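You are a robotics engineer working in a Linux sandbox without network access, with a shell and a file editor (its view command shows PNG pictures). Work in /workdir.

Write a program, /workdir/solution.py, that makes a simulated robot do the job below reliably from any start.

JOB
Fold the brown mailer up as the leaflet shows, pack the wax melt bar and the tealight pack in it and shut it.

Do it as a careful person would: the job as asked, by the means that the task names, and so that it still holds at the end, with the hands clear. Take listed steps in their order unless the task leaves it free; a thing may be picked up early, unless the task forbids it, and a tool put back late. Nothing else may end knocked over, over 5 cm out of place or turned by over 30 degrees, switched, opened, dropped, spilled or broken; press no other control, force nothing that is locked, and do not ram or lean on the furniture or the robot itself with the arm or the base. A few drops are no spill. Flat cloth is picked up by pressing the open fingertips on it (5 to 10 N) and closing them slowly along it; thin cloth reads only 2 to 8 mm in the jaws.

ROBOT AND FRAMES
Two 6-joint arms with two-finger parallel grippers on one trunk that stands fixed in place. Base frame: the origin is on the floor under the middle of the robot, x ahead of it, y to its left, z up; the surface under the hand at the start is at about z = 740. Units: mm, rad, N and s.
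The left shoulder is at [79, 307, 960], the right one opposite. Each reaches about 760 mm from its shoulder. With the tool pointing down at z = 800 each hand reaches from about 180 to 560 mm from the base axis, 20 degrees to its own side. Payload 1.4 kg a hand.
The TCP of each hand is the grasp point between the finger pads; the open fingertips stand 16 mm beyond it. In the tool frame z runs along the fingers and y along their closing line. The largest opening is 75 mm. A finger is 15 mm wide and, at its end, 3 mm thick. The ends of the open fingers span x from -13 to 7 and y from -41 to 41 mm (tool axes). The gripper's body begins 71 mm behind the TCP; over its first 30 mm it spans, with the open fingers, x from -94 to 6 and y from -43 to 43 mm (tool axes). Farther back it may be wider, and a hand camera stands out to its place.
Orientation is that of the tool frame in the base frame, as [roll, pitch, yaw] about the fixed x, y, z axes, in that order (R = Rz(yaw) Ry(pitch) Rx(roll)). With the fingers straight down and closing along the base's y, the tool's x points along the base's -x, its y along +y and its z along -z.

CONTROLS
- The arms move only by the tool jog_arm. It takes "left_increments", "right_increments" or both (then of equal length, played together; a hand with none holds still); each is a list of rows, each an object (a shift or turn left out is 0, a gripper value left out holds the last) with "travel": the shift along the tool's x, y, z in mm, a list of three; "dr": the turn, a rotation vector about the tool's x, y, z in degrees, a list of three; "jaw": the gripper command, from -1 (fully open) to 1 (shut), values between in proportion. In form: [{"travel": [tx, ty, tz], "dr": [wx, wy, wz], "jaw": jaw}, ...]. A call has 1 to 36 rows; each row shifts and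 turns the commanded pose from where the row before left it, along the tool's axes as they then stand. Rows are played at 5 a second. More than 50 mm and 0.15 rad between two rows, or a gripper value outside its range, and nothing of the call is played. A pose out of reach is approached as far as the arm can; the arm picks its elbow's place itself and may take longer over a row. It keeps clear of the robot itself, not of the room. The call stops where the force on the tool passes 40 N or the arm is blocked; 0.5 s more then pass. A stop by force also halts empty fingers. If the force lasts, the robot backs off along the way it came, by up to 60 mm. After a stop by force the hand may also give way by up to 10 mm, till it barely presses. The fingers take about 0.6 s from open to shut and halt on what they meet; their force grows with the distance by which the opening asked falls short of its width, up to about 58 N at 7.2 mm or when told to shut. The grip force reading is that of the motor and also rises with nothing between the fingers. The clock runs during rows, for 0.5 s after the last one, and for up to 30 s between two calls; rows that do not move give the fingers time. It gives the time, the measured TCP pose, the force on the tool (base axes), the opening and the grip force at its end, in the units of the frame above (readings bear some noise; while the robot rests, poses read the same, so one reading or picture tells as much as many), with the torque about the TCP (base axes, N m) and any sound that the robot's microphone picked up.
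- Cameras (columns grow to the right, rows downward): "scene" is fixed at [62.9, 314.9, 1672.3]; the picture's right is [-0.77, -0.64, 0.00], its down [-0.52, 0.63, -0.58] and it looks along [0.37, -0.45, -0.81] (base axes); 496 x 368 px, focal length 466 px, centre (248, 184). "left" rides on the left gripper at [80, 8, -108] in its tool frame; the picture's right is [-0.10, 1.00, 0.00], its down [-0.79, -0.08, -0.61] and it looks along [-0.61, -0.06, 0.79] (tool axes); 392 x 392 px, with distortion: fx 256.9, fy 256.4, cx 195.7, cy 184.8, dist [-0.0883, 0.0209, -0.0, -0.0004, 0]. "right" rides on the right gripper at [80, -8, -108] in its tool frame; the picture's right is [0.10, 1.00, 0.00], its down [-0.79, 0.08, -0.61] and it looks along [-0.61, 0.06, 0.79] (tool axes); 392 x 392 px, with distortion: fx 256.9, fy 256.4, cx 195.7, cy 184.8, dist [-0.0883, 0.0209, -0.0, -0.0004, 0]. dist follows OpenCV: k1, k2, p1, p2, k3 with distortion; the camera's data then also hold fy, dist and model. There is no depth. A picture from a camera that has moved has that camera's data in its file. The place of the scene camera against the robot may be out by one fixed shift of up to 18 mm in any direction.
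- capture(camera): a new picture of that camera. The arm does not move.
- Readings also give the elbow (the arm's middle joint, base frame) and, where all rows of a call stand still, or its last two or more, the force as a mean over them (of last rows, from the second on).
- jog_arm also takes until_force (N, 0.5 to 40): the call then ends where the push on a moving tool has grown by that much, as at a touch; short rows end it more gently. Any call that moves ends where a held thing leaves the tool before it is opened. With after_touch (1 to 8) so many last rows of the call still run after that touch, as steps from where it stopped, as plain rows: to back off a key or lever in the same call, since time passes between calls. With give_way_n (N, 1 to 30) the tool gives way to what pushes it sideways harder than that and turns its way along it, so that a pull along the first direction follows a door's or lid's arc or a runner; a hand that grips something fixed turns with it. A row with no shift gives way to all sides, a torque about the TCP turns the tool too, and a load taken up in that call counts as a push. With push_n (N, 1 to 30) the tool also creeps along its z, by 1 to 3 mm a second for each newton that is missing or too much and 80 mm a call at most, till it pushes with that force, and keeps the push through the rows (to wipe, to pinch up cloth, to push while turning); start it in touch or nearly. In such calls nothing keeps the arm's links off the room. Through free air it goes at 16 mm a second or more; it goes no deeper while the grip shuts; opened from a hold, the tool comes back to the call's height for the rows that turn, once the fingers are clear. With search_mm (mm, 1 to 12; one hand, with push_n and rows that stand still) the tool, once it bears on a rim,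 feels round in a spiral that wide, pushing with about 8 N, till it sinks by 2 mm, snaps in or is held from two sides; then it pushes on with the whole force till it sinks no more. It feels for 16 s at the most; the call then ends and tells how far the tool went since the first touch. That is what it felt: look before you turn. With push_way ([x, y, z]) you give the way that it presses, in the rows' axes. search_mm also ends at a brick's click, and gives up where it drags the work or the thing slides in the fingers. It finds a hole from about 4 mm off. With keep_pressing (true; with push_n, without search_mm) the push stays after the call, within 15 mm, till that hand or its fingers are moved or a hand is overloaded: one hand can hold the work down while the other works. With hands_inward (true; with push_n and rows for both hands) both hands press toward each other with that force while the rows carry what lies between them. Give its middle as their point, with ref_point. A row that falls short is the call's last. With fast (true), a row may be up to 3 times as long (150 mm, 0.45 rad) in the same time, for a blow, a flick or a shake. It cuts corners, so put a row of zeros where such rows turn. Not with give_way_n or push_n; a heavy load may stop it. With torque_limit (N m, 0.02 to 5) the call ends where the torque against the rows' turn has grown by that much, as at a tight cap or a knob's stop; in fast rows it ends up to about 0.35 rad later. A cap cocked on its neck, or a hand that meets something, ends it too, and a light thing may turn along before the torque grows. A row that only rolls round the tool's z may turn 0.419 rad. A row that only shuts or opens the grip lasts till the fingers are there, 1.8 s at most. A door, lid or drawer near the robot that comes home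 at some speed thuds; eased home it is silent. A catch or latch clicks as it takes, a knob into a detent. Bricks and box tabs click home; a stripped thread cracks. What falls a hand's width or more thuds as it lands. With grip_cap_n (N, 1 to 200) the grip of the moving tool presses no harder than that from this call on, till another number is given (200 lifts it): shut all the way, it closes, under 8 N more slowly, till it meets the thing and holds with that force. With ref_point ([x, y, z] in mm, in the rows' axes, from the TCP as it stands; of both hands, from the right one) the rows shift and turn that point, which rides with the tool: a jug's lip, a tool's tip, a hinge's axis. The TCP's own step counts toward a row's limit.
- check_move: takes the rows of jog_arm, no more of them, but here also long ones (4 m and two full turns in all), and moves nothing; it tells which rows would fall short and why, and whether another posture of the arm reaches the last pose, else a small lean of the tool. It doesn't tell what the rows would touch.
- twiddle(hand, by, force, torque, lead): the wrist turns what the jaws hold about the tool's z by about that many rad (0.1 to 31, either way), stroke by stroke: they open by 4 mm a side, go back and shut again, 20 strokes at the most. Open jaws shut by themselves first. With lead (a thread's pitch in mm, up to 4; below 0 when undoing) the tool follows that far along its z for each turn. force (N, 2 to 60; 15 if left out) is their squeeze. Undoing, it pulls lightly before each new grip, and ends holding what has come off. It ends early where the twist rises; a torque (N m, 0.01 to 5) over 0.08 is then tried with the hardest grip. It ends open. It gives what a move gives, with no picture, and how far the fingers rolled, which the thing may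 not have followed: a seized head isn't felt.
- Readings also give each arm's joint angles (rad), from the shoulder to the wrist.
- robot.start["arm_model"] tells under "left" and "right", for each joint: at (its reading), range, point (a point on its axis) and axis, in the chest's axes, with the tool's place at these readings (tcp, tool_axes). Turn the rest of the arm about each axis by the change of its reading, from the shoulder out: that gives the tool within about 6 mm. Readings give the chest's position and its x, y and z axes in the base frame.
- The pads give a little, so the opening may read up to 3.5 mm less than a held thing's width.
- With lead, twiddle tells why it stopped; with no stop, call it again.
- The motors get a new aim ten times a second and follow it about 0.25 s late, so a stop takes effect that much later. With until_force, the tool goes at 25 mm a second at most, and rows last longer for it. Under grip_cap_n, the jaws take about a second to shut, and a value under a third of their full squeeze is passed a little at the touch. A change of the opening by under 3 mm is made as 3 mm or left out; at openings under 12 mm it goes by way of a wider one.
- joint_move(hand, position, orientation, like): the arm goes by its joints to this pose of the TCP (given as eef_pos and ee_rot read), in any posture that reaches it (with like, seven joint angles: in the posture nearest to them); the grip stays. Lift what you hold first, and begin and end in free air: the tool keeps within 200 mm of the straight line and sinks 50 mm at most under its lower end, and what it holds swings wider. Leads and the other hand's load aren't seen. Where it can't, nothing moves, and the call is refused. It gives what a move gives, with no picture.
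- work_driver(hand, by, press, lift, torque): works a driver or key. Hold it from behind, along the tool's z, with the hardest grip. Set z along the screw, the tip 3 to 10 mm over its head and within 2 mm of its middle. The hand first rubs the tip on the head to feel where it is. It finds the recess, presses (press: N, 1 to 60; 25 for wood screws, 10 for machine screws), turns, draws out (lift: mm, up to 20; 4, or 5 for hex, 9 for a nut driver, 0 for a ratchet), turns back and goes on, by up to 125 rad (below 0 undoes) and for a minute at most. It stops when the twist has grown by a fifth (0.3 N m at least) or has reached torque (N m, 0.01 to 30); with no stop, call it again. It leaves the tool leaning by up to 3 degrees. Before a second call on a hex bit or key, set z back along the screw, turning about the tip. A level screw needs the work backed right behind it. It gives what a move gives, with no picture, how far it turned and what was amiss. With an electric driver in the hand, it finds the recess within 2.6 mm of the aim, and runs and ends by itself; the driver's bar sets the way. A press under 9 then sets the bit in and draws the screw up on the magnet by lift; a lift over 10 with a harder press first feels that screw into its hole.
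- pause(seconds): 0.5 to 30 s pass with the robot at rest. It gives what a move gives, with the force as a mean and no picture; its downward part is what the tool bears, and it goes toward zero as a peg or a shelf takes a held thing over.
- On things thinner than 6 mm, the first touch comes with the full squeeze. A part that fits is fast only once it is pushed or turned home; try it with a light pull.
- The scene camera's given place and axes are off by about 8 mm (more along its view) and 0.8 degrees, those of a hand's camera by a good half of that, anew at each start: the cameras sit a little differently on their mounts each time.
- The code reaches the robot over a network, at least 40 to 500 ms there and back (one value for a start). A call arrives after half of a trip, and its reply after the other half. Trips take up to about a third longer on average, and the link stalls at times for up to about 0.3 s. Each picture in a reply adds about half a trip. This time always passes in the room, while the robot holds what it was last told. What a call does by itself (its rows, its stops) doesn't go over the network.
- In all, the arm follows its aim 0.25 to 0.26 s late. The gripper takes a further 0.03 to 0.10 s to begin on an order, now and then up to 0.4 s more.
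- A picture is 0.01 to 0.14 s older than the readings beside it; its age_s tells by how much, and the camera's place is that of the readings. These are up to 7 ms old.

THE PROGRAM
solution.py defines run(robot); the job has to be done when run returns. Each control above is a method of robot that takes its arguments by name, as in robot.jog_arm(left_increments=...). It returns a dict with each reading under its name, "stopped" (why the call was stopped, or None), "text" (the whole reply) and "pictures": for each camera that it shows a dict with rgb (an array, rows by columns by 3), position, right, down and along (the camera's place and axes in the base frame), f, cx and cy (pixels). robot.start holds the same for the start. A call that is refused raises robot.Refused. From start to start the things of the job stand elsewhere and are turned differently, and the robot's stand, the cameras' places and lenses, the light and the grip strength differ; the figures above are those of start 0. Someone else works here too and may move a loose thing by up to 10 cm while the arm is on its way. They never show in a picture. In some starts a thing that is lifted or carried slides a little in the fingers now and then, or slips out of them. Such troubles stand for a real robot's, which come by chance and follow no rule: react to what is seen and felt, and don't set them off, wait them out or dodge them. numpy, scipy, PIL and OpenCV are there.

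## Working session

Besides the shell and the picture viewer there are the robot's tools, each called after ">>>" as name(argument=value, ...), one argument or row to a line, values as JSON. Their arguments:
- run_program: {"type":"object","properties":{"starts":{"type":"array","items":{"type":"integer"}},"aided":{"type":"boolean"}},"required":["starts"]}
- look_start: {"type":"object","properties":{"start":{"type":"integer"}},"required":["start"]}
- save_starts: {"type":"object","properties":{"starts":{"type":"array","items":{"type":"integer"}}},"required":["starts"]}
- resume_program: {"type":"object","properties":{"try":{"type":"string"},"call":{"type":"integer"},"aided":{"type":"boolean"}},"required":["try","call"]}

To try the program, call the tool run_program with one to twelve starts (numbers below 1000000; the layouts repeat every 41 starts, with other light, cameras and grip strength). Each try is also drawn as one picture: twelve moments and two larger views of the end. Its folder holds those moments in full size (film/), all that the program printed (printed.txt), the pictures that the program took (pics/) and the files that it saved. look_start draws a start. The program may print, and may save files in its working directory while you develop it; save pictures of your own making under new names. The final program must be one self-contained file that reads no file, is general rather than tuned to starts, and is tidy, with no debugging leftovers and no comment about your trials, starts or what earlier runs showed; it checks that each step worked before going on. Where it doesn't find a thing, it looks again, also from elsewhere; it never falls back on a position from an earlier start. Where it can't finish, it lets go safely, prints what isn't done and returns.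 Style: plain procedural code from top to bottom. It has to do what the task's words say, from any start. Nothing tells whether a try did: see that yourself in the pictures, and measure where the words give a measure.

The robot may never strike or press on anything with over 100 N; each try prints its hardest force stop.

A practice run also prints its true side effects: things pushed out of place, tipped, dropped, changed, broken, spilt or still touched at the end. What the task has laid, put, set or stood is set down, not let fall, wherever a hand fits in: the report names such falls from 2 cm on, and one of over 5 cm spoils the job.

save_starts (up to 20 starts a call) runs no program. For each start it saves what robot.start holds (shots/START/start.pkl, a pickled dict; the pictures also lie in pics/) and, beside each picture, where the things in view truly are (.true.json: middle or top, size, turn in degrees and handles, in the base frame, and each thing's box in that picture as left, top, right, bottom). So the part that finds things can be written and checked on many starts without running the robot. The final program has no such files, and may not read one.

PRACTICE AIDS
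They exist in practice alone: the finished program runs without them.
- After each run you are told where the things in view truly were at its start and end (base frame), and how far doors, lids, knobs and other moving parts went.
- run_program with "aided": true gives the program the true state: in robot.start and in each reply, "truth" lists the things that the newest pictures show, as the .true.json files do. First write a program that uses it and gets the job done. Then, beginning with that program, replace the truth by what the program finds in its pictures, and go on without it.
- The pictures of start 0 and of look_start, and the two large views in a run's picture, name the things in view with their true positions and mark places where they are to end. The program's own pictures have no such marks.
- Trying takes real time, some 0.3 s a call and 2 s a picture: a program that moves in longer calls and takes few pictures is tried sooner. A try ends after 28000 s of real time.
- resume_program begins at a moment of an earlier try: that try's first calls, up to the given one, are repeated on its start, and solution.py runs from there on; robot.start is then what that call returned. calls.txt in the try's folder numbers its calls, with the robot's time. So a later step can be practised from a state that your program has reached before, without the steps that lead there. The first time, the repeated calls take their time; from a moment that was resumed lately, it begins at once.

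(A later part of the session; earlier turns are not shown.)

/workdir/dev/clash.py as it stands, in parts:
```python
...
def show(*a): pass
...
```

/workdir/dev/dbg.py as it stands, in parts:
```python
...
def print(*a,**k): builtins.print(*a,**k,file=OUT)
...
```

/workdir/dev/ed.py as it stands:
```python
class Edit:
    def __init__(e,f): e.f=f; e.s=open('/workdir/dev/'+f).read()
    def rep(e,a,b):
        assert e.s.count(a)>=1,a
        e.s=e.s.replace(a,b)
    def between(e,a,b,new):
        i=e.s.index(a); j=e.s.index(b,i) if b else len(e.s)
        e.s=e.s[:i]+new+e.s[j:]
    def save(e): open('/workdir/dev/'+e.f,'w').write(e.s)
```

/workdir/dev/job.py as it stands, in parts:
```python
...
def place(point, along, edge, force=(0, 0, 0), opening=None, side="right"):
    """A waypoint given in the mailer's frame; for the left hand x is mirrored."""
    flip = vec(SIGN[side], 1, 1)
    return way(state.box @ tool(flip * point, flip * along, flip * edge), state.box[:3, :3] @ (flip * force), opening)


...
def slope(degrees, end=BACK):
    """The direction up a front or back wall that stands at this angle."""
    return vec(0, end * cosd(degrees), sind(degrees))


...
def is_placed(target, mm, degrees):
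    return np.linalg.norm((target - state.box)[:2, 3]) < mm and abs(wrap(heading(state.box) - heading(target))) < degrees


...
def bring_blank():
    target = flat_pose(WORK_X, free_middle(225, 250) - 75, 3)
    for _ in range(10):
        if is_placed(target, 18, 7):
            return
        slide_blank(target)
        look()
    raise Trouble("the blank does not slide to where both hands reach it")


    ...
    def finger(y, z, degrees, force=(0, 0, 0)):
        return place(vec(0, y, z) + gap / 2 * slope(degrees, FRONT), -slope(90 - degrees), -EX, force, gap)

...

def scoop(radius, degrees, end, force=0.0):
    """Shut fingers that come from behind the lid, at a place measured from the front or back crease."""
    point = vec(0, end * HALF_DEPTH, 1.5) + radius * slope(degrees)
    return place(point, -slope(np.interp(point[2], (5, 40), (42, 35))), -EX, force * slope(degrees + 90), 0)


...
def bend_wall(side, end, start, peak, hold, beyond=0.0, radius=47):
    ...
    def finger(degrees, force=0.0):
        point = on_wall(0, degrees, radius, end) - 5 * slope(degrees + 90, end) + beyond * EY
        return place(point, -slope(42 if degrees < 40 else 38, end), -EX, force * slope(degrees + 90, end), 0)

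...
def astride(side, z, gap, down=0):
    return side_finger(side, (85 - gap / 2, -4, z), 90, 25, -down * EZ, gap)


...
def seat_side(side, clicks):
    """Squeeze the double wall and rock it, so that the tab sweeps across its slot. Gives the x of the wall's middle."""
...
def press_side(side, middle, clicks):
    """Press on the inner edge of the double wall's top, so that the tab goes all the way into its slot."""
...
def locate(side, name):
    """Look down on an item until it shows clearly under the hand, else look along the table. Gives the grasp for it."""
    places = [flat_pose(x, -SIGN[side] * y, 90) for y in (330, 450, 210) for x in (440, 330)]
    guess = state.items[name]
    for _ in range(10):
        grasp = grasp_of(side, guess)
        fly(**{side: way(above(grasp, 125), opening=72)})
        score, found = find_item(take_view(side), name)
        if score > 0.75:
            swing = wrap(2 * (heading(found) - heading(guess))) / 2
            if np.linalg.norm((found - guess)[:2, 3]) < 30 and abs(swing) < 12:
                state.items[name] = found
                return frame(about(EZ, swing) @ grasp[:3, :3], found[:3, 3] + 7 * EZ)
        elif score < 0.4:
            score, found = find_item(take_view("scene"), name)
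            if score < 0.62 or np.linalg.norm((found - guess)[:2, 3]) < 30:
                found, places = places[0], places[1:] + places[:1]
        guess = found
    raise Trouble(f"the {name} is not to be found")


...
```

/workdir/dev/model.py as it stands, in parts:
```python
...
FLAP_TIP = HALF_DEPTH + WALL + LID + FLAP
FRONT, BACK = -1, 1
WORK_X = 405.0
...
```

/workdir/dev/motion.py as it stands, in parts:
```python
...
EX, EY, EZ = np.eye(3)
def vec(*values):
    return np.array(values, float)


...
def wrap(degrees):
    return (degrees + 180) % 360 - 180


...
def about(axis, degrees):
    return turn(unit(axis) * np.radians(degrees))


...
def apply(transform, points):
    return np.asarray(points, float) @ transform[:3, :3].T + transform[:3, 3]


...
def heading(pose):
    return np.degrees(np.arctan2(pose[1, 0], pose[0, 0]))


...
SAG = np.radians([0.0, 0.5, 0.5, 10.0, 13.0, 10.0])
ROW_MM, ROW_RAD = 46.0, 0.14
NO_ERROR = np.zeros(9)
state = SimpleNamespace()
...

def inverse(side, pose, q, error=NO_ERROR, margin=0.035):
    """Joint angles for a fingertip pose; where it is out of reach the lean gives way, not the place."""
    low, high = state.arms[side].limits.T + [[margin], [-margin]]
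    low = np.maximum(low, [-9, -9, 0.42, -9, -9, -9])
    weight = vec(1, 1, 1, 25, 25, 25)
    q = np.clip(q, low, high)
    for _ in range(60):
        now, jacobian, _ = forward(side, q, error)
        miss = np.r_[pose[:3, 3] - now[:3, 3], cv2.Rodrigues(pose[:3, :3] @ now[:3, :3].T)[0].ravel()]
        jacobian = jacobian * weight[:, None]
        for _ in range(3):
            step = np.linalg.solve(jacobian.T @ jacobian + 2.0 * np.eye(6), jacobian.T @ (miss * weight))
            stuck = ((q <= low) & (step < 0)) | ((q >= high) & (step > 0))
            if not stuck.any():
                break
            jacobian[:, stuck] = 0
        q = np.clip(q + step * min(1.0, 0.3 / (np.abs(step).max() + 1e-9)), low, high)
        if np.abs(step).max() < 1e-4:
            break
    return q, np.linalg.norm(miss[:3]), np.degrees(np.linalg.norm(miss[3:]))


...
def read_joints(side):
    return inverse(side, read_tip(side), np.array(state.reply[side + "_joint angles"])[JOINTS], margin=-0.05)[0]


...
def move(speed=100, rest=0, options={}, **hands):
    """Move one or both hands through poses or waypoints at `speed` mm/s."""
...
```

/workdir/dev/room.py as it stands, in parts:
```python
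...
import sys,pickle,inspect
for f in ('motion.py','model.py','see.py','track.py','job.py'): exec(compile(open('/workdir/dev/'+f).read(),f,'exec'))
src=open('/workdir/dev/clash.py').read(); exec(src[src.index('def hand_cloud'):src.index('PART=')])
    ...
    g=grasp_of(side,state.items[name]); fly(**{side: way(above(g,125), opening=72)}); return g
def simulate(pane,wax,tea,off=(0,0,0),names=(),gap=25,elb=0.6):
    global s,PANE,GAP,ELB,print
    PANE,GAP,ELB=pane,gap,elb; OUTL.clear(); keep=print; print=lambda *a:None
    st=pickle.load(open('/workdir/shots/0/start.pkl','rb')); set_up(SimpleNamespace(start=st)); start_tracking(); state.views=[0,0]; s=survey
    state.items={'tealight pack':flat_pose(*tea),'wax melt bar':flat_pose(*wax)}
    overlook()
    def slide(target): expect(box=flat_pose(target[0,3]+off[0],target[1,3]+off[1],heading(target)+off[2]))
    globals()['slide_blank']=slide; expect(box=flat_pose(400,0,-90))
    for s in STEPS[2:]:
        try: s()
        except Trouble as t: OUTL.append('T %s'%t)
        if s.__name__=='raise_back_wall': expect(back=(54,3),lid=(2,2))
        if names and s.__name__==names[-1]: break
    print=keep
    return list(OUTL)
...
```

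```bash
cd /workdir/dev; sed -n '/^def press_side/,/^def close_left_side/p' job.py; cat > w2.py <<'EOF'
from ed import Edit
e=Edit('motion.py')
e.rep("ROW_MM, ROW_RAD =","# How far the joints keep from their limits; with the elbow nearly straight, friction would read as a large force.\nMARGIN = np.array([[0.035, 0.035, 0.65, 0.035, 0.035, 0.035], [-0.035] * 6])\nROW_MM, ROW_RAD =")
e.rep("margin=0.035):","margin=MARGIN):")
e.rep("""limits.T + [[margin], [-margin]]
    low = np.maximum(low, [-9, -9, 0.42, -9, -9, -9])
""","limits.T + margin\n")
e.rep("margin=-0.05)","margin=[[-0.05], [0.05]])")
e.save()
e=Edit('dbg.py'); e.rep("margin=-0.05)","margin=[[-0.05], [0.05]])"); e.save()
e=Edit('job.py')
e.rep('''def scoop(radius, degrees, end, force=0.0):''','''def low_finger(point, elevation, end, force):
    """Shut fingers from the front or the back; far beyond the lid the wrist swings in, clear of what stands beside the work."""
    swing = about(EZ, np.interp(point[1], (200, 260), (0, 24)))
    return place(point, -swing @ slope(elevation, end), -swing @ EX, force, 0)


def scoop(radius, degrees, end, force=0.0):''')
e.rep("return place(point, -slope(np.interp(point[2], (5, 40), (42, 35))), -EX, force * slope(degrees + 90), 0)",
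      "return low_finger(point, np.interp(point[2], (5, 40), (42, 35)), BACK, force * slope(degrees + 90))")
e.rep("return place(point, -slope(42 if degrees < 40 else 38, end), -EX, force * slope(degrees + 90, end), 0)",
      "return low_finger(point, 42 if degrees < 40 else 38, end, force * slope(degrees + 90, end))")
e.rep("""        if score > 0.75:
            swing = wrap(2 * (heading(found) - heading(guess))) / 2
            if np.linalg.norm((found - guess)[:2, 3]) < 30 and abs(swing) < 12:
                state.items[name] = found
""","""        if score > 0.75:
            state.items[name], swing = found, wrap(2 * (heading(found) - heading(guess))) / 2
            if np.linalg.norm((found - guess)[:2, 3]) < 30 and abs(swing) < 12:
""")
e.save()
EOF
python3 w2.py; sed -i 's/gap=25,elb=0.6/gap=40,elb=0/' room.py; cat > r2.py <<'EOF'
exec(open('room.py').read().split("if __name__=='__main__':")[0])
for a in (((503,420),(342,278,86),(371,-387,83),(0,0,0)),((503,420),(342,278,86),(371,-387,83),(12,12,-7)),((503,420),(342,278,86),(371,-387,83),(17,0,-7))):
    print(a); print('\n'.join('   '+l for l in simulate(*a,names=['turn_mailer'])))
EOF
python3 r2.py
```

```text
def press_side(side, middle, clicks):
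    """Press on the inner edge of the double wall's top, so that the tab goes all the way into its slot."""
    def finger(x, z, down=0):
        return side_finger(side, (x, -4, z), 90, 25, -down * EZ)

    move(speed=100, **{side: astride(side, 85, 28)})
    for x in middle - vec(2.5, 5.5, 0):
        if state.clicks == clicks:
            move(speed=60, rest=2, **{side: [finger(x, 85), finger(x, 74)]})
            move(speed=20, rest=4, **{side: [finger(x, 64), finger(x, 62, 9), finger(x, 60, 18)]})
            show(side, 'pressed')
            move(speed=80, **{side: [finger(x, 64), finger(x, 85)]})
    move(speed=60, **{side: astride(side, 85, 28)})


def close_side(side):
    parts = {"outer": (89.6, 1), "top": (81, 4), "inner": (99, 4), "front ear": (89.5, 1), "back ear": (89.5, 1)}
    parts = {f"{side} {part}": angle for part, angle in parts.items()}
    clicks = state.clicks
    try:
        roll_side(side)
        middle = seat_side(side, clicks)
        if state.clicks == clicks:
            press_side(side, middle, clicks)
    finally:
        expect(mm=5, degrees=3, front=(88, 3), back=(88, 3), **parts)
        if state.clicks > clicks:
            state.locked |= {"front", "back", *parts}
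    if state.clicks == clicks:
        raise Trouble(f"the {side} side wall does not click home")


def close_left_side():
((503, 420), (342, 278, 86), (371, -387, 83), (0, 0, 0))

((503, 420), (342, 278, 86), (371, -387, 83), (12, 12, -7))
   T the blank does not slide to where both hands reach it
   start_front_crease [245, 204] PANE 16
   start_front_crease [245, 205] PANE 34
   start_front_crease [249] PANE 23
   start_front_crease [251] PANE 22
   raise_back_wall [278] PANE 37
   raise_back_wall [283, 204] PANE 16
   raise_back_wall [283, 205] PANE 34
((503, 420), (342, 278, 86), (371, -387, 83), (17, 0, -7))
   T the blank does not slide to where both hands reach it
   start_front_crease [245, 204] PANE 29
   start_front_crease [249] PANE 28
   start_front_crease [251] PANE 30
   raise_back_wall [283, 204] PANE 29
```

```bash
cd /workdir/dev; cat > w3.py <<'EOF'
from ed import Edit
e=Edit('job.py')
e.between("    for x in middle - vec(2.5, 5.5, 0):","    move(speed=60, **{side: astride(side, 85, 28)})","""    for x in middle - vec(2.5, 5.5, 0):
        move(speed=60, rest=2, **{side: [finger(x, 85), finger(x, 74)]})
        move(speed=20, rest=4, **{side: [finger(x, 64), finger(x, 62, 9), finger(x, 60, 18)]})
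        show(side, 'pressed')
        move(speed=80, **{side: [finger(x, 64), finger(x, 85)]})
        if state.clicks > clicks:
            break
""")
e.rep("""        middle = seat_side(side, clicks)
        if state.clicks == clicks:
            press_side(side, middle, clicks)
""","""        press_side(side, seat_side(side, clicks), clicks)
""")
e.rep('"top": (81, 4), "inner": (99, 4)','"top": (87, 5), "inner": (92, 5)')
e.save()
EOF
python3 w3.py; cat > r2.py <<'EOF'
exec(open('room.py').read().split("if __name__=='__main__':")[0])
for a in (((503,420),(342,278,86),(371,-387,83),(12,12,-6.5)),((503,420),(342,278,86),(371,-387,83),(6,8,-3)),):
    print(a); print('\n'.join('   '+l for l in simulate(*a,names=['crease_flap'])))
EOF
python3 r2.py; grep -n "print('IK'" motion.py; for y in -115 0 50; do echo "== $y"; python3 clash.py $y > /tmp/new_$y.txt 2>&1 & done; wait; mkdir -p /tmp/old/; cp job.py job_n.py; cp motion.py motion_n.py; cp job_105.py job.py; cp motion_105.py motion.py; for y in -115 0 50; do python3 clash.py $y > /tmp/old_$y.txt 2>&1 & done; wait; cp job_n.py job.py; cp motion_n.py motion.py; for y in -115 0 50; do echo "== $y"; diff <(sed 's/\[[0-9, ]*\] //' /tmp/old_$y.txt) <(sed 's/\[[0-9, ]*\] //' /tmp/new_$y.txt) | grep -v '^[0-9-]' | grep -v "IK" | cut -c1-200; grep -c IK /tmp/old_$y.txt /tmp/new_$y.txt; done
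```

```text
((503, 420), (342, 278, 86), (371, -387, 83), (12, 12, -6.5))
   crease_flap [229, 204] PANE 0
   crease_flap [229, 205] PANE 0
   crease_flap [232, 215] PANE 12
   crease_flap [232, 221] PANE 19
   crease_flap [234, 53, 49] PANE 19
   crease_flap [234, 55] PANE 16
((503, 420), (342, 278, 86), (371, -387, 83), (6, 8, -3))
   crease_flap [229, 204] PANE 17
   crease_flap [229, 205] PANE 17
   crease_flap [232, 215] PANE 27
   crease_flap [232, 221] PANE 29
   crease_flap [234, 53, 49] PANE 29
   crease_flap [234, 55] PANE 29
208:        if miss > 2 or lean > 6 or q[4] < 0.25: print('IK', side, 'miss %.0f lean %.0f' % (miss, lean), np.round(q, 2).tolist())
== -115
== 0
== 50
== -115
<     l:finger-flap 0@5/5
>     l:finger-flap 0@4/5
<     l:finger-flap 1@2/9
<     l:finger-flap 6@7/7
>     l:finger-flap 0@2/9
>     l:finger-flap 5@7/7
<     l:finger-flap 6@1/3
<     l:finger-flap 6@1/6
>     l:finger-flap 5@1/3
>     l:finger-flap 5@1/6
<     l:finger-flap 0@4/4
>     l:finger-flap 0@5/6
<     l:finger-flap 0@3/4
>     l:finger-flap 0@5/6
<     l:body-flap 1@1/9,finger-flap 2@3/9
>     l:body-flap 1@1/9,finger-flap 1@3/9
>     l:finger-l front ear 10@1/4
<     l:finger-l top 10@1/2
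<     l:finger-l front ear 0@1/5
>     l:finger-l top 10@5/5
>     l:finger-l top 0@1/5
<     l:finger-l front ear 0@1/2
<     l:finger-l top 0@6/7
<     l:finger-l inner 0@1/4
>     l:finger-l top 0@1/2
>     l:finger-l front ear 0@6/7
>     l:finger-l top 0@3/4
<     r:finger-r top 11@1/12
<     l:finger-l front ear 0@1/3
<     l:finger-l front ear 0@1/3
<     l:finger-l top 13@4/8
>     r:finger-r front ear 11@1/4
>     l:finger-l top 0@1/3
>     l:finger-l top 0@1/3
>     l:finger-l top 13@1/8
<     l:finger-l inner 9@1/11
>     l:finger-l top 10@1/11
<     l:finger-back 2@16/16
>     l:finger-back 1@16/16
<     l:finger-back 6@1/15 r:finger-flap 0@9/15
<     l:finger-back 6@1/4 r:finger-flap 8@1/4
<     l:finger-back 6@1/4 r:finger-flap 8@1/4
>     l:finger-back 5@1/15 r:finger-flap 0@9/15
>     l:finger-back 5@1/4 r:finger-flap 8@1/4
>     l:finger-back 5@1/4 r:finger-flap 8@1/4
<     l:finger-back 6@1/18 r:finger-lid 0@16/18
>     l:finger-back 5@1/18 r:finger-lid 0@16/18
/tmp/old_-115.txt:1
/tmp/new_-115.txt:2
== 0
<     l:finger-flap 0@5/5
>     l:finger-flap 0@4/5
<     l:finger-flap 1@2/9
<     l:finger-flap 6@7/7
>     l:finger-flap 0@2/9
>     l:finger-flap 5@7/7
<     l:finger-flap 6@1/3
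<     l:finger-flap 6@1/6
>     l:finger-flap 5@1/3
>     l:finger-flap 5@1/6
<     l:finger-flap 0@4/4
>     l:finger-flap 0@5/6
<     l:finger-flap 0@3/4
>     l:finger-flap 0@5/6
<     l:body-flap 1@1/9,finger-flap 2@3/9
>     l:body-flap 1@1/9,finger-flap 1@3/9
>     l:finger-l front ear 10@1/4
<     l:finger-l top 10@1/2
<     l:finger-l front ear 0@1/5
>     l:finger-l top 10@5/5
>     l:finger-l top 0@1/5
<     l:finger-l front ear 0@1/2
<     l:finger-l top 0@6/7
<     l:finger-l inner 0@1/4
>     l:finger-l top 0@1/2
>     l:finger-l front ear 0@6/7
>     l:finger-l top 0@3/4
<     r:finger-r top 11@1/12
<     l:finger-l front ear 0@1/3
<     l:finger-l front ear 0@1/3
<     l:finger-l top 13@4/8
>     r:finger-r front ear 11@1/4
>     l:finger-l top 0@1/3
>     l:finger-l top 0@1/3
>     l:finger-l top 13@1/8
<     l:finger-l top 10@1/11
>     l:finger-l top 9@1/11
/tmp/old_0.txt:0
/tmp/new_0.txt:0
== 50
<     l:finger-flap 0@5/5
>     l:finger-flap 0@4/5
<     l:finger-flap 1@2/9
<     l:finger-flap 6@7/7
>     l:finger-flap 0@2/9
>     l:finger-flap 5@7/7
<     l:finger-flap 6@1/3
<     l:finger-flap 6@1/6
>     l:finger-flap 5@1/3
>     l:finger-flap 5@1/6
<     l:finger-flap 0@4/4
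>     l:finger-flap 0@5/6
<     l:finger-flap 0@3/4
>     l:finger-flap 0@5/6
<     l:body-flap 1@1/9,finger-flap 2@3/9
>     l:body-flap 1@1/9,finger-flap 1@3/9
>     l:finger-l front ear 10@1/4
<     l:finger-l top 10@1/2
<     l:finger-l front ear 0@1/5
>     l:finger-l top 10@5/5
>     l:finger-l top 0@1/5
<     l:finger-l front ear 0@1/2
<     l:finger-l top 0@6/7
<     l:finger-l inner 0@1/4
>     l:finger-l top 0@1/2
>     l:finger-l front ear 0@6/7
>     l:finger-l top 0@3/4
<     r:finger-r top 11@1/12
<     l:finger-l front ear 0@1/3
<     l:finger-l top 0@1/8
<     l:finger-l front ear 0@1/3
<     l:finger-l top 13@4/8
>     r:finger-r front ear 11@1/4
>     l:finger-l top 0@1/3
>     l:finger-l outer 0@2/8
>     l:finger-l top 0@1/3
>     l:finger-l top 13@1/8
/tmp/old_50.txt:1
/tmp/new_50.txt:1
```

```bash
cd /workdir/dev; python3 - <<'EOF'
from ed import Edit
e=Edit('job.py')
e.rep("        if is_placed(target, 18, 7):","        if is_placed(target, 18, 7) and apply(state.box, FLAP_TIP * EY)[0] < WORK_X + 10:")
e.save()
EOF
sed -n '/^def bring_blank/,/^def lift_edge/p' job.py; ./B
```

```text
def bring_blank():
    target = flat_pose(WORK_X, free_middle(225, 250) - 75, 3)
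    for _ in range(10):
        if is_placed(target, 18, 7) and apply(state.box, FLAP_TIP * EY)[0] < WORK_X + 10:
            return
        slide_blank(target)
        look()
    raise Trouble("the blank does not slide to where both hands reach it")


def lift_edge(push, top):
```

>>> run_program(
  starts=[1005,1003,42,82,52,53,67,49,68,78,43,54],
  aided=true,
)

```text
start 1005: the program ran to its end; ended at 892 s after 438 calls; force stops 0; side effects: none; picture: runs/107_start1005/film.png
truly, at the start (base frame, mm): brown mailer middle [488.0, -109.0, 741.0], turned -102.0 degrees; wax melt bar middle [520.0, 213.0, 749.0], turned -100.0 degrees; brown mailer inside top [491.0, -110.0, 743.0], turned -102.0 degrees; tealight pack middle [483.0, -423.0, 749.0], turned -128.0 degrees; brown mailer right front ear middle [386.0, -197.0, 741.0], turned to -0.0 degrees (shut 90.0, open 0.0); brown mailer right wall top middle [456.0, -260.0, 741.0], turned to -0.0 degrees (shut 90.0, open 0.0); brown mailer right outer wall middle [463.0, -226.0, 741.0], turned to -0.0 degrees (shut 90.0, open 0.0); brown mailer right inner wall middle [449.0, -294.0, 741.0], turned to -0.0 degrees (shut 90.0, open 0.0); brown mailer front wall middle [407.0, -92.0, 741.0], turned to 0.0 degrees (shut 90.0, open 0.0); brown mailer right back ear middle [545.0, -231.0, 741.0], turned to 0.0 degrees (shut 90.0, open 0.0); brown mailer back wall middle [569.0, -126.0, 741.0], turned to -0.0 degrees (shut 90.0, open 0.0); brown mailer left front ear middle [430.0, 13.0, 741.0], turned to -0.0 degrees (shut 90.0, open 0.0); brown mailer right lid wing middle [628.0, -240.0, 741.0], turned to 0.0 degrees (shut 90.0, open 0.0); brown mailer left outer wall middle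 [512.0, 9.0, 741.0], turned to -0.0 degrees (shut 90.0, open 0.0); brown mailer lid middle [649.0, -142.0, 741.0], turned to -0.0 degrees (shut 90.0, open 0.0); brown mailer left back ear middle [589.0, -20.0, 741.0], turned to 0.0 degrees (shut 90.0, open 0.0)
truly, at the end (base frame, mm): brown mailer right wall top middle [402.0, -121.0, 804.0], turned to 93.6 degrees (shut 90.0, open 0.0); brown mailer right outer wall middle [403.0, -124.0, 773.0], turned to 89.6 degrees (shut 90.0, open 0.0); brown mailer right lid wing middle [403.0, -109.0, 779.0], turned to 98.6 degrees (shut 90.0, open 0.0); brown mailer right inner wall middle [402.0, -117.0, 773.0], turned to 85.8 degrees (shut 90.0, open 0.0); brown mailer left wall top middle [386.0, 49.0, 804.0], turned to 92.5 degrees (shut 90.0, open 0.0); brown mailer lid middle [394.0, -36.0, 802.0], turned to 91.5 degrees (shut 90.0, open 0.0); brown mailer left outer wall middle [385.0, 52.0, 773.0], turned to 89.6 degrees (shut 90.0, open 0.0); brown mailer front wall middle [342.0, -41.0, 773.0], turned to 89.2 degrees (shut 90.0, open 0.0); brown mailer tuck flap middle [345.0, -41.0, 772.0], turned to 88.1 degrees (shut 90.0, open 0.0); brown mailer left inner wall middle [386.0, 45.0, 774.0], turned to 86.8 degrees (shut 90.0, open 0.0); brown mailer left lid wing middle [389.0, 36.0, 780.0], turned to 103.2 degrees (shut 90.0, open 0.0); brown mailer back wall middle [445.0, -31.0, 773.0], turned to 91.2 degrees (shut 90.0, open 0.0); lavender pane middle [653.0, 370.0, 807.0], turned -90.0 degrees
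truly, parts that move: brown mailer right front ear turns from 90 (shut) to 0 (open) degrees: -0 at the start, -19.2 to 150.3 on the way, 89.4 at the end; brown mailer right wall top turns from 90 (shut) to 0 (open) degrees: -0 at the start, -0.2 to 99.3 on the way, 93.6 at the end; brown mailer right outer wall turns from 90 (shut) to 0 (open) degrees: -0 at the start, -0.1 to 90.4 on the way, 89.6 at the end; brown mailer right inner wall turns from 90 (shut) to 0 (open) degrees: -0 at the start, -0 to 110.8 on the way, 85.8 at the end; brown mailer front wall turns from 90 (shut) to 0 (open) degrees: 0 at the start, -0.2 to 143.4 on the way, 89.2 at the end; brown mailer right back ear turns from 90 (shut) to 0 (open) degrees: 0 at the start, -1.1 to 140.7 on the way, 89.5 at the end; brown mailer back wall turns from 90 (shut) to 0 (open) degrees: -0 at the start, -0 to 101.4 on the way, 91.2 at the end; brown mailer left front ear turns from 90 (shut) to 0 (open) degrees: -0 at the start, -19.2 to 139.3 on the way, 89.4 at the end
END

start 1003: the program ran to its end; ended at 821 s after 392 calls; force stops 0; side effects: none; picture: runs/107_start1003/film.png
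truly, at the start (base frame, mm): brown mailer middle [368.0, 9.0, 741.0], turned -53.0 degrees; wax melt bar middle [342.0, 278.0, 749.0], turned -94.0 degrees; brown mailer inside top [372.0, 12.0, 743.0], turned -53.0 degrees; tealight pack middle [371.0, -387.0, 749.0], turned -97.0 degrees; brown mailer left outer wall middle [296.0, 105.0, 741.0], turned to -0.0 degrees (shut 90.0, open 0.0); brown mailer left wall top middle [275.0, 133.0, 741.0], turned to -0.0 degrees (shut 90.0, open 0.0); brown mailer left back ear middle [369.0, 144.0, 741.0], turned to 0.0 degrees (shut 90.0, open 0.0); brown mailer left inner wall middle [255.0, 160.0, 741.0], turned to -0.0 degrees (shut 90.0, open 0.0); brown mailer right front ear middle [368.0, -126.0, 741.0], turned to -0.0 degrees (shut 90.0, open 0.0); brown mailer left front ear middle [239.0, 46.0, 741.0], turned to -0.0 degrees (shut 90.0, open 0.0); brown mailer back wall middle [435.0, 59.0, 741.0], turned to -0.0 degrees (shut 90.0, open 0.0); brown mailer left lid wing middle [439.0, 188.0, 741.0], turned to 0.0 degrees (shut 90.0, open 0.0); brown mailer right wall top middle [462.0, -114.0, 741.0], turned to -0.0 degrees (shut 90.0, open 0.0); brown mailer right outer wall middle [441.0, -87.0, 741.0], turned to -0.0 degrees (shut 90.0, open 0.0); brown mailer right inner wall middle [482.0, -142.0, 741.0], turned to -0.0 degrees (shut 90.0, open 0.0); brown mailer front wall middle [302.0, -40.0, 741.0], turned to 0.0 degrees (shut 90.0, open 0.0)
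truly, at the end (base frame, mm): brown mailer right wall top middle [404.0, -102.0, 804.0], turned to 93.5 degrees (shut 90.0, open 0.0); brown mailer left wall top middle [389.0, 68.0, 804.0], turned to 92.4 degrees (shut 90.0, open 0.0); brown mailer right outer wall middle [404.0, -105.0, 773.0], turned to 89.6 degrees (shut 90.0, open 0.0); brown mailer right lid wing middle [405.0, -90.0, 779.0], turned to 98.4 degrees (shut 90.0, open 0.0); brown mailer right inner wall middle [404.0, -98.0, 773.0], turned to 85.8 degrees (shut 90.0, open 0.0); brown mailer left outer wall middle [389.0, 71.0, 773.0], turned to 89.6 degrees (shut 90.0, open 0.0); brown mailer left inner wall middle [389.0, 64.0, 774.0], turned to 87.0 degrees (shut 90.0, open 0.0); brown mailer left lid wing middle [392.0, 54.0, 780.0], turned to 103.2 degrees (shut 90.0, open 0.0); brown mailer lid middle [397.0, -17.0, 802.0], turned to 91.5 degrees (shut 90.0, open 0.0); brown mailer front wall middle [345.0, -22.0, 773.0], turned to 89.2 degrees (shut 90.0, open 0.0); brown mailer tuck flap middle [348.0, -22.0, 772.0], turned to 88.1 degrees (shut 90.0, open 0.0); brown mailer back wall middle [447.0, -13.0, 773.0], turned to 91.2 degrees (shut 90.0, open 0.0); lavender pane middle [503.0, 420.0, 807.0], turned -90.0 degrees; heather pane middle [623.0, 420.0, 807.0], turned -90.0 degrees; heather pane middle [503.0, 545.0, 807.0], turned -90.0 degrees; mailer leaflet middle [729.0, -98.0, 873.0], turned -90.0 degrees
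truly, parts that move: brown mailer left outer wall turns from 90 (shut) to 0 (open) degrees: -0 at the start, -0 to 90.4 on the way, 89.6 at the end; brown mailer left wall top turns from 90 (shut) to 0 (open) degrees: -0 at the start, -0 to 97.4 on the way, 92.4 at the end; brown mailer left back ear turns from 90 (shut) to 0 (open) degrees: 0 at the start, -1.9 to 142.6 on the way, 89.5 at the end; brown mailer left inner wall turns from 90 (shut) to 0 (open) degrees: -0 at the start, -0 to 110.9 on the way, 87 at the end; brown mailer right front ear turns from 90 (shut) to 0 (open) degrees: -0 at the start, -27.9 to 151.8 on the way, 89.4 at the end; brown mailer left front ear turns from 90 (shut) to 0 (open) degrees: -0 at the start, -27.9 to 145.8 on the way, 89.4 at the end; brown mailer back wall turns from 90 (shut) to 0 (open) degrees: -0 at the start, -0 to 100.1 on the way, 91.2 at the end; brown mailer left lid wing turns from 90 (shut) to 0 (open) degrees: 0 at the start, 0 to 172 on the way, 103.2 at the end
END

start 42: the program ran to its end; ended at 1005 s after 410 calls; force stops 0; side effects: none; picture: runs/107_start42/film.png
truly, at the start (base frame, mm): brown mailer middle [310.0, -194.0, 741.0], turned -85.0 degrees; wax melt bar middle [412.0, 173.0, 749.0], turned -110.0 degrees; brown mailer inside top [314.0, -194.0, 743.0], turned -85.0 degrees; tealight pack middle [425.0, -410.0, 749.0], turned -106.0 degrees; brown mailer right outer wall middle [320.0, -314.0, 741.0], turned to -0.0 degrees (shut 90.0, open 0.0); brown mailer right wall top middle [323.0, -348.0, 741.0], turned to -0.0 degrees (shut 90.0, open 0.0); brown mailer right inner wall middle [325.0, -382.0, 741.0], turned to -0.0 degrees (shut 90.0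, open 0.0); brown mailer right back ear middle [400.0, -295.0, 741.0], turned to 0.0 degrees (shut 90.0, open 0.0); brown mailer right front ear middle [238.0, -308.0, 741.0], turned to -0.0 degrees (shut 90.0, open 0.0); brown mailer back wall middle [393.0, -188.0, 741.0], turned to -0.0 degrees (shut 90.0, open 0.0); brown mailer front wall middle [228.0, -201.0, 741.0], turned to 0.0 degrees (shut 90.0, open 0.0); brown mailer right lid wing middle [482.0, -281.0, 741.0], turned to 0.0 degrees (shut 90.0, open 0.0); lavender pane middle [553.0, 370.0, 807.0], turned -90.0 degrees; brown mailer lid middle [474.0, -181.0, 741.0], turned to -0.0 degrees (shut 90.0, open 0.0); heather pane middle [553.0, 495.0, 807.0], turned -90.0 degrees; brown mailer left outer wall middle [301.0, -74.0, 741.0], turned to -0.0 degrees (shut 90.0, open 0.0)
truly, at the end (base frame, mm): brown mailer right wall top middle [405.0, -138.0, 804.0], turned to 93.4 degrees (shut 90.0, open 0.0); brown mailer right lid wing middle [405.0, -127.0, 779.0], turned to 98.5 degrees (shut 90.0, open 0.0); brown mailer right outer wall middle [405.0, -142.0, 773.0], turned to 89.6 degrees (shut 90.0, open 0.0); brown mailer right inner wall middle [404.0, -135.0, 773.0], turned to 85.9 degrees (shut 90.0, open 0.0); brown mailer lid middle [397.0, -54.0, 802.0], turned to 91.5 degrees (shut 90.0, open 0.0); brown mailer front wall middle [345.0, -59.0, 773.0], turned to 89.2 degrees (shut 90.0, open 0.0); brown mailer tuck flap middle [348.0, -58.0, 772.0], turned to 88.1 degrees (shut 90.0, open 0.0); brown mailer left wall top middle [388.0, 31.0, 804.0], turned to 92.8 degrees (shut 90.0, open 0.0); brown mailer left outer wall middle [388.0, 35.0, 773.0], turned to 89.6 degrees (shut 90.0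, open 0.0); brown mailer left inner wall middle [388.0, 27.0, 774.0], turned to 86.5 degrees (shut 90.0, open 0.0); brown mailer left lid wing middle [391.0, 18.0, 780.0], turned to 103.2 degrees (shut 90.0, open 0.0); brown mailer back wall middle [447.0, -49.0, 773.0], turned to 91.2 degrees (shut 90.0, open 0.0)
truly, parts that move: brown mailer right outer wall turns from 90 (shut) to 0 (open) degrees: -0 at the start, -0 to 90.4 on the way, 89.6 at the end; brown mailer right wall top turns from 90 (shut) to 0 (open) degrees: -0 at the start, -0.1 to 99.3 on the way, 93.4 at the end; brown mailer right inner wall turns from 90 (shut) to 0 (open) degrees: -0 at the start, -0 to 110.4 on the way, 85.9 at the end; brown mailer right back ear turns from 90 (shut) to 0 (open) degrees: 0 at the start, -1.2 to 139.1 on the way, 89.5 at the end; brown mailer right front ear turns from 90 (shut) to 0 (open) degrees: -0 at the start, -18.8 to 150 on the way, 89.4 at the end; brown mailer back wall turns from 90 (shut) to 0 (open) degrees: -0 at the start, -0 to 105.5 on the way, 91.2 at the end; brown mailer front wall turns from 90 (shut) to 0 (open) degrees: 0 at the start, 0 to 143.3 on the way, 89.2 at the end; brown mailer right lid wing turns from 90 (shut) to 0 (open) degrees: 0 at the start, 0 to 165.3 on the way, 98.5 at the end
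END

start 82: the program ran to its end; ended at 792 s after 383 calls; force stops 0; side effects: none; picture: runs/107_start82/film.png
truly, at the start (base frame, mm): brown mailer middle [413.0, -96.0, 741.0], turned -75.0 degrees; wax melt bar middle [420.0, 176.0, 749.0], turned -83.0 degrees; brown mailer inside top [417.0, -95.0, 743.0], turned -75.0 degrees; tealight pack middle [465.0, -420.0, 749.0], turned -99.0 degrees; brown mailer left front ear middle [306.0, -13.0, 741.0], turned to -0.0 degrees (shut 90.0, open 0.0); brown mailer left wall top middle [373.0, 54.0, 741.0], turned to -0.0 degrees (shut 90.0, open 0.0); brown mailer left inner wall middle [364.0, 86.0, 741.0], turned to -0.0 degrees (shut 90.0, open 0.0); brown mailer left outer wall middle [382.0, 20.0, 741.0], turned to -0.0 degrees (shut 90.0, open 0.0); brown mailer front wall middle [333.0, -118.0, 741.0], turned to 0.0 degrees (shut 90.0, open 0.0); brown mailer left back ear middle [464.0, 29.0, 741.0], turned to 0.0 degrees (shut 90.0, open 0.0); brown mailer back wall middle [493.0, -74.0, 741.0], turned to -0.0 degrees (shut 90.0, open 0.0); brown mailer right front ear middle [362.0, -221.0, 741.0], turned to -0.0 degrees (shut 90.0, open 0.0); brown mailer left lid wing middle [546.0, 44.0, 741.0], turned to 0.0 degrees (shut 90.0, open 0.0); brown mailer right outer wall middle [444.0, -212.0, 741.0], turned to -0.0 degrees (shut 90.0, open 0.0); brown mailer lid middle [572.0, -53.0, 741.0], turned to -0.0 degrees (shut 90.0, open 0.0); brown mailer right back ear middle [520.0, -178.0, 741.0], turned to 0.0 degrees (shut 90.0, open 0.0)
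truly, at the end (base frame, mm): brown mailer right wall top middle [402.0, -130.0, 804.0], turned to 93.5 degrees (shut 90.0, open 0.0); brown mailer right lid wing middle [403.0, -119.0, 779.0], turned to 97.9 degrees (shut 90.0, open 0.0); brown mailer right outer wall middle [402.0, -133.0, 773.0], turned to 89.6 degrees (shut 90.0, open 0.0); brown mailer right inner wall middle [401.0, -126.0, 773.0], turned to 85.8 degrees (shut 90.0, open 0.0); brown mailer lid middle [398.0, -45.0, 802.0], turned to 91.5 degrees (shut 90.0, open 0.0); brown mailer left wall top middle [393.0, 40.0, 804.0], turned to 92.7 degrees (shut 90.0, open 0.0); brown mailer front wall middle [345.0, -48.0, 773.0], turned to 89.2 degrees (shut 90.0, open 0.0); brown mailer tuck flap middle [348.0, -47.0, 772.0], turned to 88.1 degrees (shut 90.0, open 0.0); brown mailer left outer wall middle [393.0, 43.0, 773.0], turned to 89.6 degrees (shut 90.0, open 0.0); brown mailer left inner wall middle [393.0, 36.0, 774.0], turned to 86.7 degrees (shut 90.0, open 0.0); brown mailer left lid wing middle [395.0, 27.0, 780.0], turned to 103.2 degrees (shut 90.0, open 0.0); brown mailer back wall middle [448.0, -42.0, 773.0], turned to 91.2 degrees (shut 90.0, open 0.0); lavender pane middle [603.0, 370.0, 807.0], turned -90.0 degrees; heather pane middle [603.0, 495.0, 807.0], turned -90.0 degrees
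truly, parts that move: brown mailer left front ear turns from 90 (shut) to 0 (open) degrees: -0 at the start, -23.5 to 136.8 on the way, 89.4 at the end; brown mailer left wall top turns from 90 (shut) to 0 (open) degrees: -0 at the start, -0.1 to 94.5 on the way, 92.7 at the end; brown mailer left inner wall turns from 90 (shut) to 0 (open) degrees: -0 at the start, -0.1 to 111.4 on the way, 86.7 at the end; brown mailer left outer wall turns from 90 (shut) to 0 (open) degrees: -0 at the start, -0 to 93.5 on the way, 89.6 at the end; brown mailer front wall turns from 90 (shut) to 0 (open) degrees: 0 at the start, 0 to 145.1 on the way, 89.2 at the end; brown mailer left back ear turns from 90 (shut) to 0 (open) degrees: 0 at the start, -0.8 to 142.7 on the way, 89.5 at the end; brown mailer back wall turns from 90 (shut) to 0 (open) degrees: -0 at the start, -0 to 105.1 on the way, 91.2 at the end; brown mailer right front ear turns from 90 (shut) to 0 (open) degrees: -0 at the start, -23.5 to 150.3 on the way, 89.4 at the end
END

start 52: the program ran to its end; ended at 920 s after 391 calls; force stops 0; side effects: none; picture: runs/107_start52/film.png
truly, at the start (base frame, mm): brown mailer middle [313.0, -119.0, 741.0], turned -126.0 degrees; wax melt bar middle [361.0, 231.0, 749.0], turned -115.0 degrees; brown mailer inside top [316.0, -121.0, 743.0], turned -126.0 degrees; tealight pack middle [377.0, -415.0, 749.0], turned -91.0 degrees; brown mailer right lid wing middle [387.0, -296.0, 741.0], turned to 0.0 degrees (shut 90.0, open 0.0); brown mailer left front ear middle [310.0, 16.0, 741.0], turned to -0.0 degrees (shut 90.0, open 0.0); brown mailer right back ear middle [316.0, -254.0, 741.0], turned to 0.0 degrees (shut 90.0, open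 0.0); brown mailer front wall middle [246.0, -70.0, 741.0], turned to 0.0 degrees (shut 90.0, open 0.0); brown mailer lid middle [446.0, -215.0, 741.0], turned to -0.0 degrees (shut 90.0, open 0.0); brown mailer left outer wall middle [384.0, -22.0, 741.0], turned to -0.0 degrees (shut 90.0, open 0.0); brown mailer left wall top middle [404.0, 6.0, 741.0], turned to -0.0 degrees (shut 90.0, open 0.0); brown mailer back wall middle [380.0, -168.0, 741.0], turned to -0.0 degrees (shut 90.0, open 0.0); brown mailer right outer wall middle [242.0, -216.0, 741.0], turned to -0.0 degrees (shut 90.0, open 0.0); brown mailer right wall top middle [222.0, -244.0, 741.0], turned to -0.0 degrees (shut 90.0, open 0.0); brown mailer left inner wall middle [424.0, 34.0, 741.0], turned to -0.0 degrees (shut 90.0, open 0.0); brown mailer tuck flap middle [509.0, -261.0, 741.0], turned to -0.0 degrees (shut 90.0, open 0.0)
truly, at the end (base frame, mm): brown mailer right wall top middle [408.0, -102.0, 804.0], turned to 94.1 degrees (shut 90.0, open 0.0); brown mailer left wall top middle [387.0, 67.0, 804.0], turned to 92.5 degrees (shut 90.0, open 0.0); brown mailer right outer wall middle [409.0, -105.0, 773.0], turned to 89.6 degrees (shut 90.0, open 0.0); brown mailer right lid wing middle [408.0, -91.0, 779.0], turned to 97.2 degrees (shut 90.0, open 0.0); brown mailer right inner wall middle [408.0, -98.0, 773.0], turned to 85.3 degrees (shut 90.0, open 0.0); brown mailer left outer wall middle [387.0, 70.0, 773.0], turned to 89.6 degrees (shut 90.0, open 0.0); brown mailer left inner wall middle [388.0, 63.0, 774.0], turned to 86.8 degrees (shut 90.0, open 0.0); brown mailer left lid wing middle [390.0, 54.0, 780.0], turned to 103.2 degrees (shut 90.0, open 0.0); brown mailer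 lid middle [398.0, -18.0, 802.0], turned to 91.5 degrees (shut 90.0, open 0.0); brown mailer front wall middle [346.0, -24.0, 773.0], turned to 89.2 degrees (shut 90.0, open 0.0); brown mailer tuck flap middle [349.0, -24.0, 772.0], turned to 88.1 degrees (shut 90.0, open 0.0); brown mailer back wall middle [448.0, -11.0, 773.0], turned to 91.2 degrees (shut 90.0, open 0.0); lavender pane middle [503.0, 420.0, 807.0], turned -90.0 degrees; mailer leaflet middle [720.0, -101.0, 873.0], turned -93.0 degrees
truly, parts that move: brown mailer right lid wing turns from 90 (shut) to 0 (open) degrees: 0 at the start, 0 to 163.5 on the way, 97.2 at the end; brown mailer left front ear turns from 90 (shut) to 0 (open) degrees: -0 at the start, -18.1 to 141.9 on the way, 89.4 at the end; brown mailer right back ear turns from 90 (shut) to 0 (open) degrees: 0 at the start, -1 to 137 on the way, 89.5 at the end; brown mailer front wall turns from 90 (shut) to 0 (open) degrees: 0 at the start, 0 to 143.1 on the way, 89.2 at the end; brown mailer lid turns from 90 (shut) to 0 (open) degrees: -0 at the start, -65.1 to 91.5 on the way, 91.5 at the end; brown mailer left outer wall turns from 90 (shut) to 0 (open) degrees: -0 at the start, -0 to 91.5 on the way, 89.6 at the end; brown mailer left wall top turns from 90 (shut) to 0 (open) degrees: -0 at the start, -0 to 94.9 on the way, 92.5 at the end; brown mailer back wall turns from 90 (shut) to 0 (open) degrees: -0 at the start, -0 to 105 on the way, 91.2 at the end
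END

start 53: the program ran to its end; ended at 804 s after 379 calls; force stops 0; side effects: none; picture: runs/107_start53/film.png
truly, at the start (base frame, mm): brown mailer middle [361.0, -154.0, 741.0], turned -60.0 degrees; wax melt bar middle [349.0, 264.0, 749.0], turned -127.0 degrees; brown mailer inside top [364.0, -152.0, 743.0], turned -60.0 degrees; tealight pack middle [375.0, -413.0, 749.0], turned -87.0 degrees; brown mailer right front ear middle [343.0, -288.0, 741.0], turned to -0.0 degrees (shut 90.0, open 0.0); brown mailer right outer wall middle [420.0, -259.0, 741.0], turned to -0.0 degrees (shut 90.0, open 0.0); brown mailer front wall middle [289.0, -195.0, 741.0], turned to 0.0 degrees (shut 90.0, open 0.0); brown mailer right wall top middle [437.0, -289.0, 741.0], turned to -0.0 degrees (shut 90.0, open 0.0); brown mailer right inner wall middle [454.0, -318.0, 741.0], turned to -0.0 degrees (shut 90.0, open 0.0); brown mailer left inner wall middle [268.0, 10.0, 741.0], turned to -0.0 degrees (shut 90.0, open 0.0); brown mailer left wall top middle [285.0, -19.0, 741.0], turned to -0.0 degrees (shut 90.0, open 0.0); brown mailer right back ear middle [485.0, -207.0, 741.0], turned to 0.0 degrees (shut 90.0, open 0.0); brown mailer left outer wall middle [302.0, -50.0, 741.0], turned to -0.0 degrees (shut 90.0, open 0.0); brown mailer back wall middle [433.0, -113.0, 741.0], turned to -0.0 degrees (shut 90.0, open 0.0); brown mailer left back ear middle [379.0, -20.0, 741.0], turned to 0.0 degrees (shut 90.0, open 0.0); brown mailer left front ear middle [237.0, -101.0, 741.0], turned to -0.0 degrees (shut 90.0, open 0.0)
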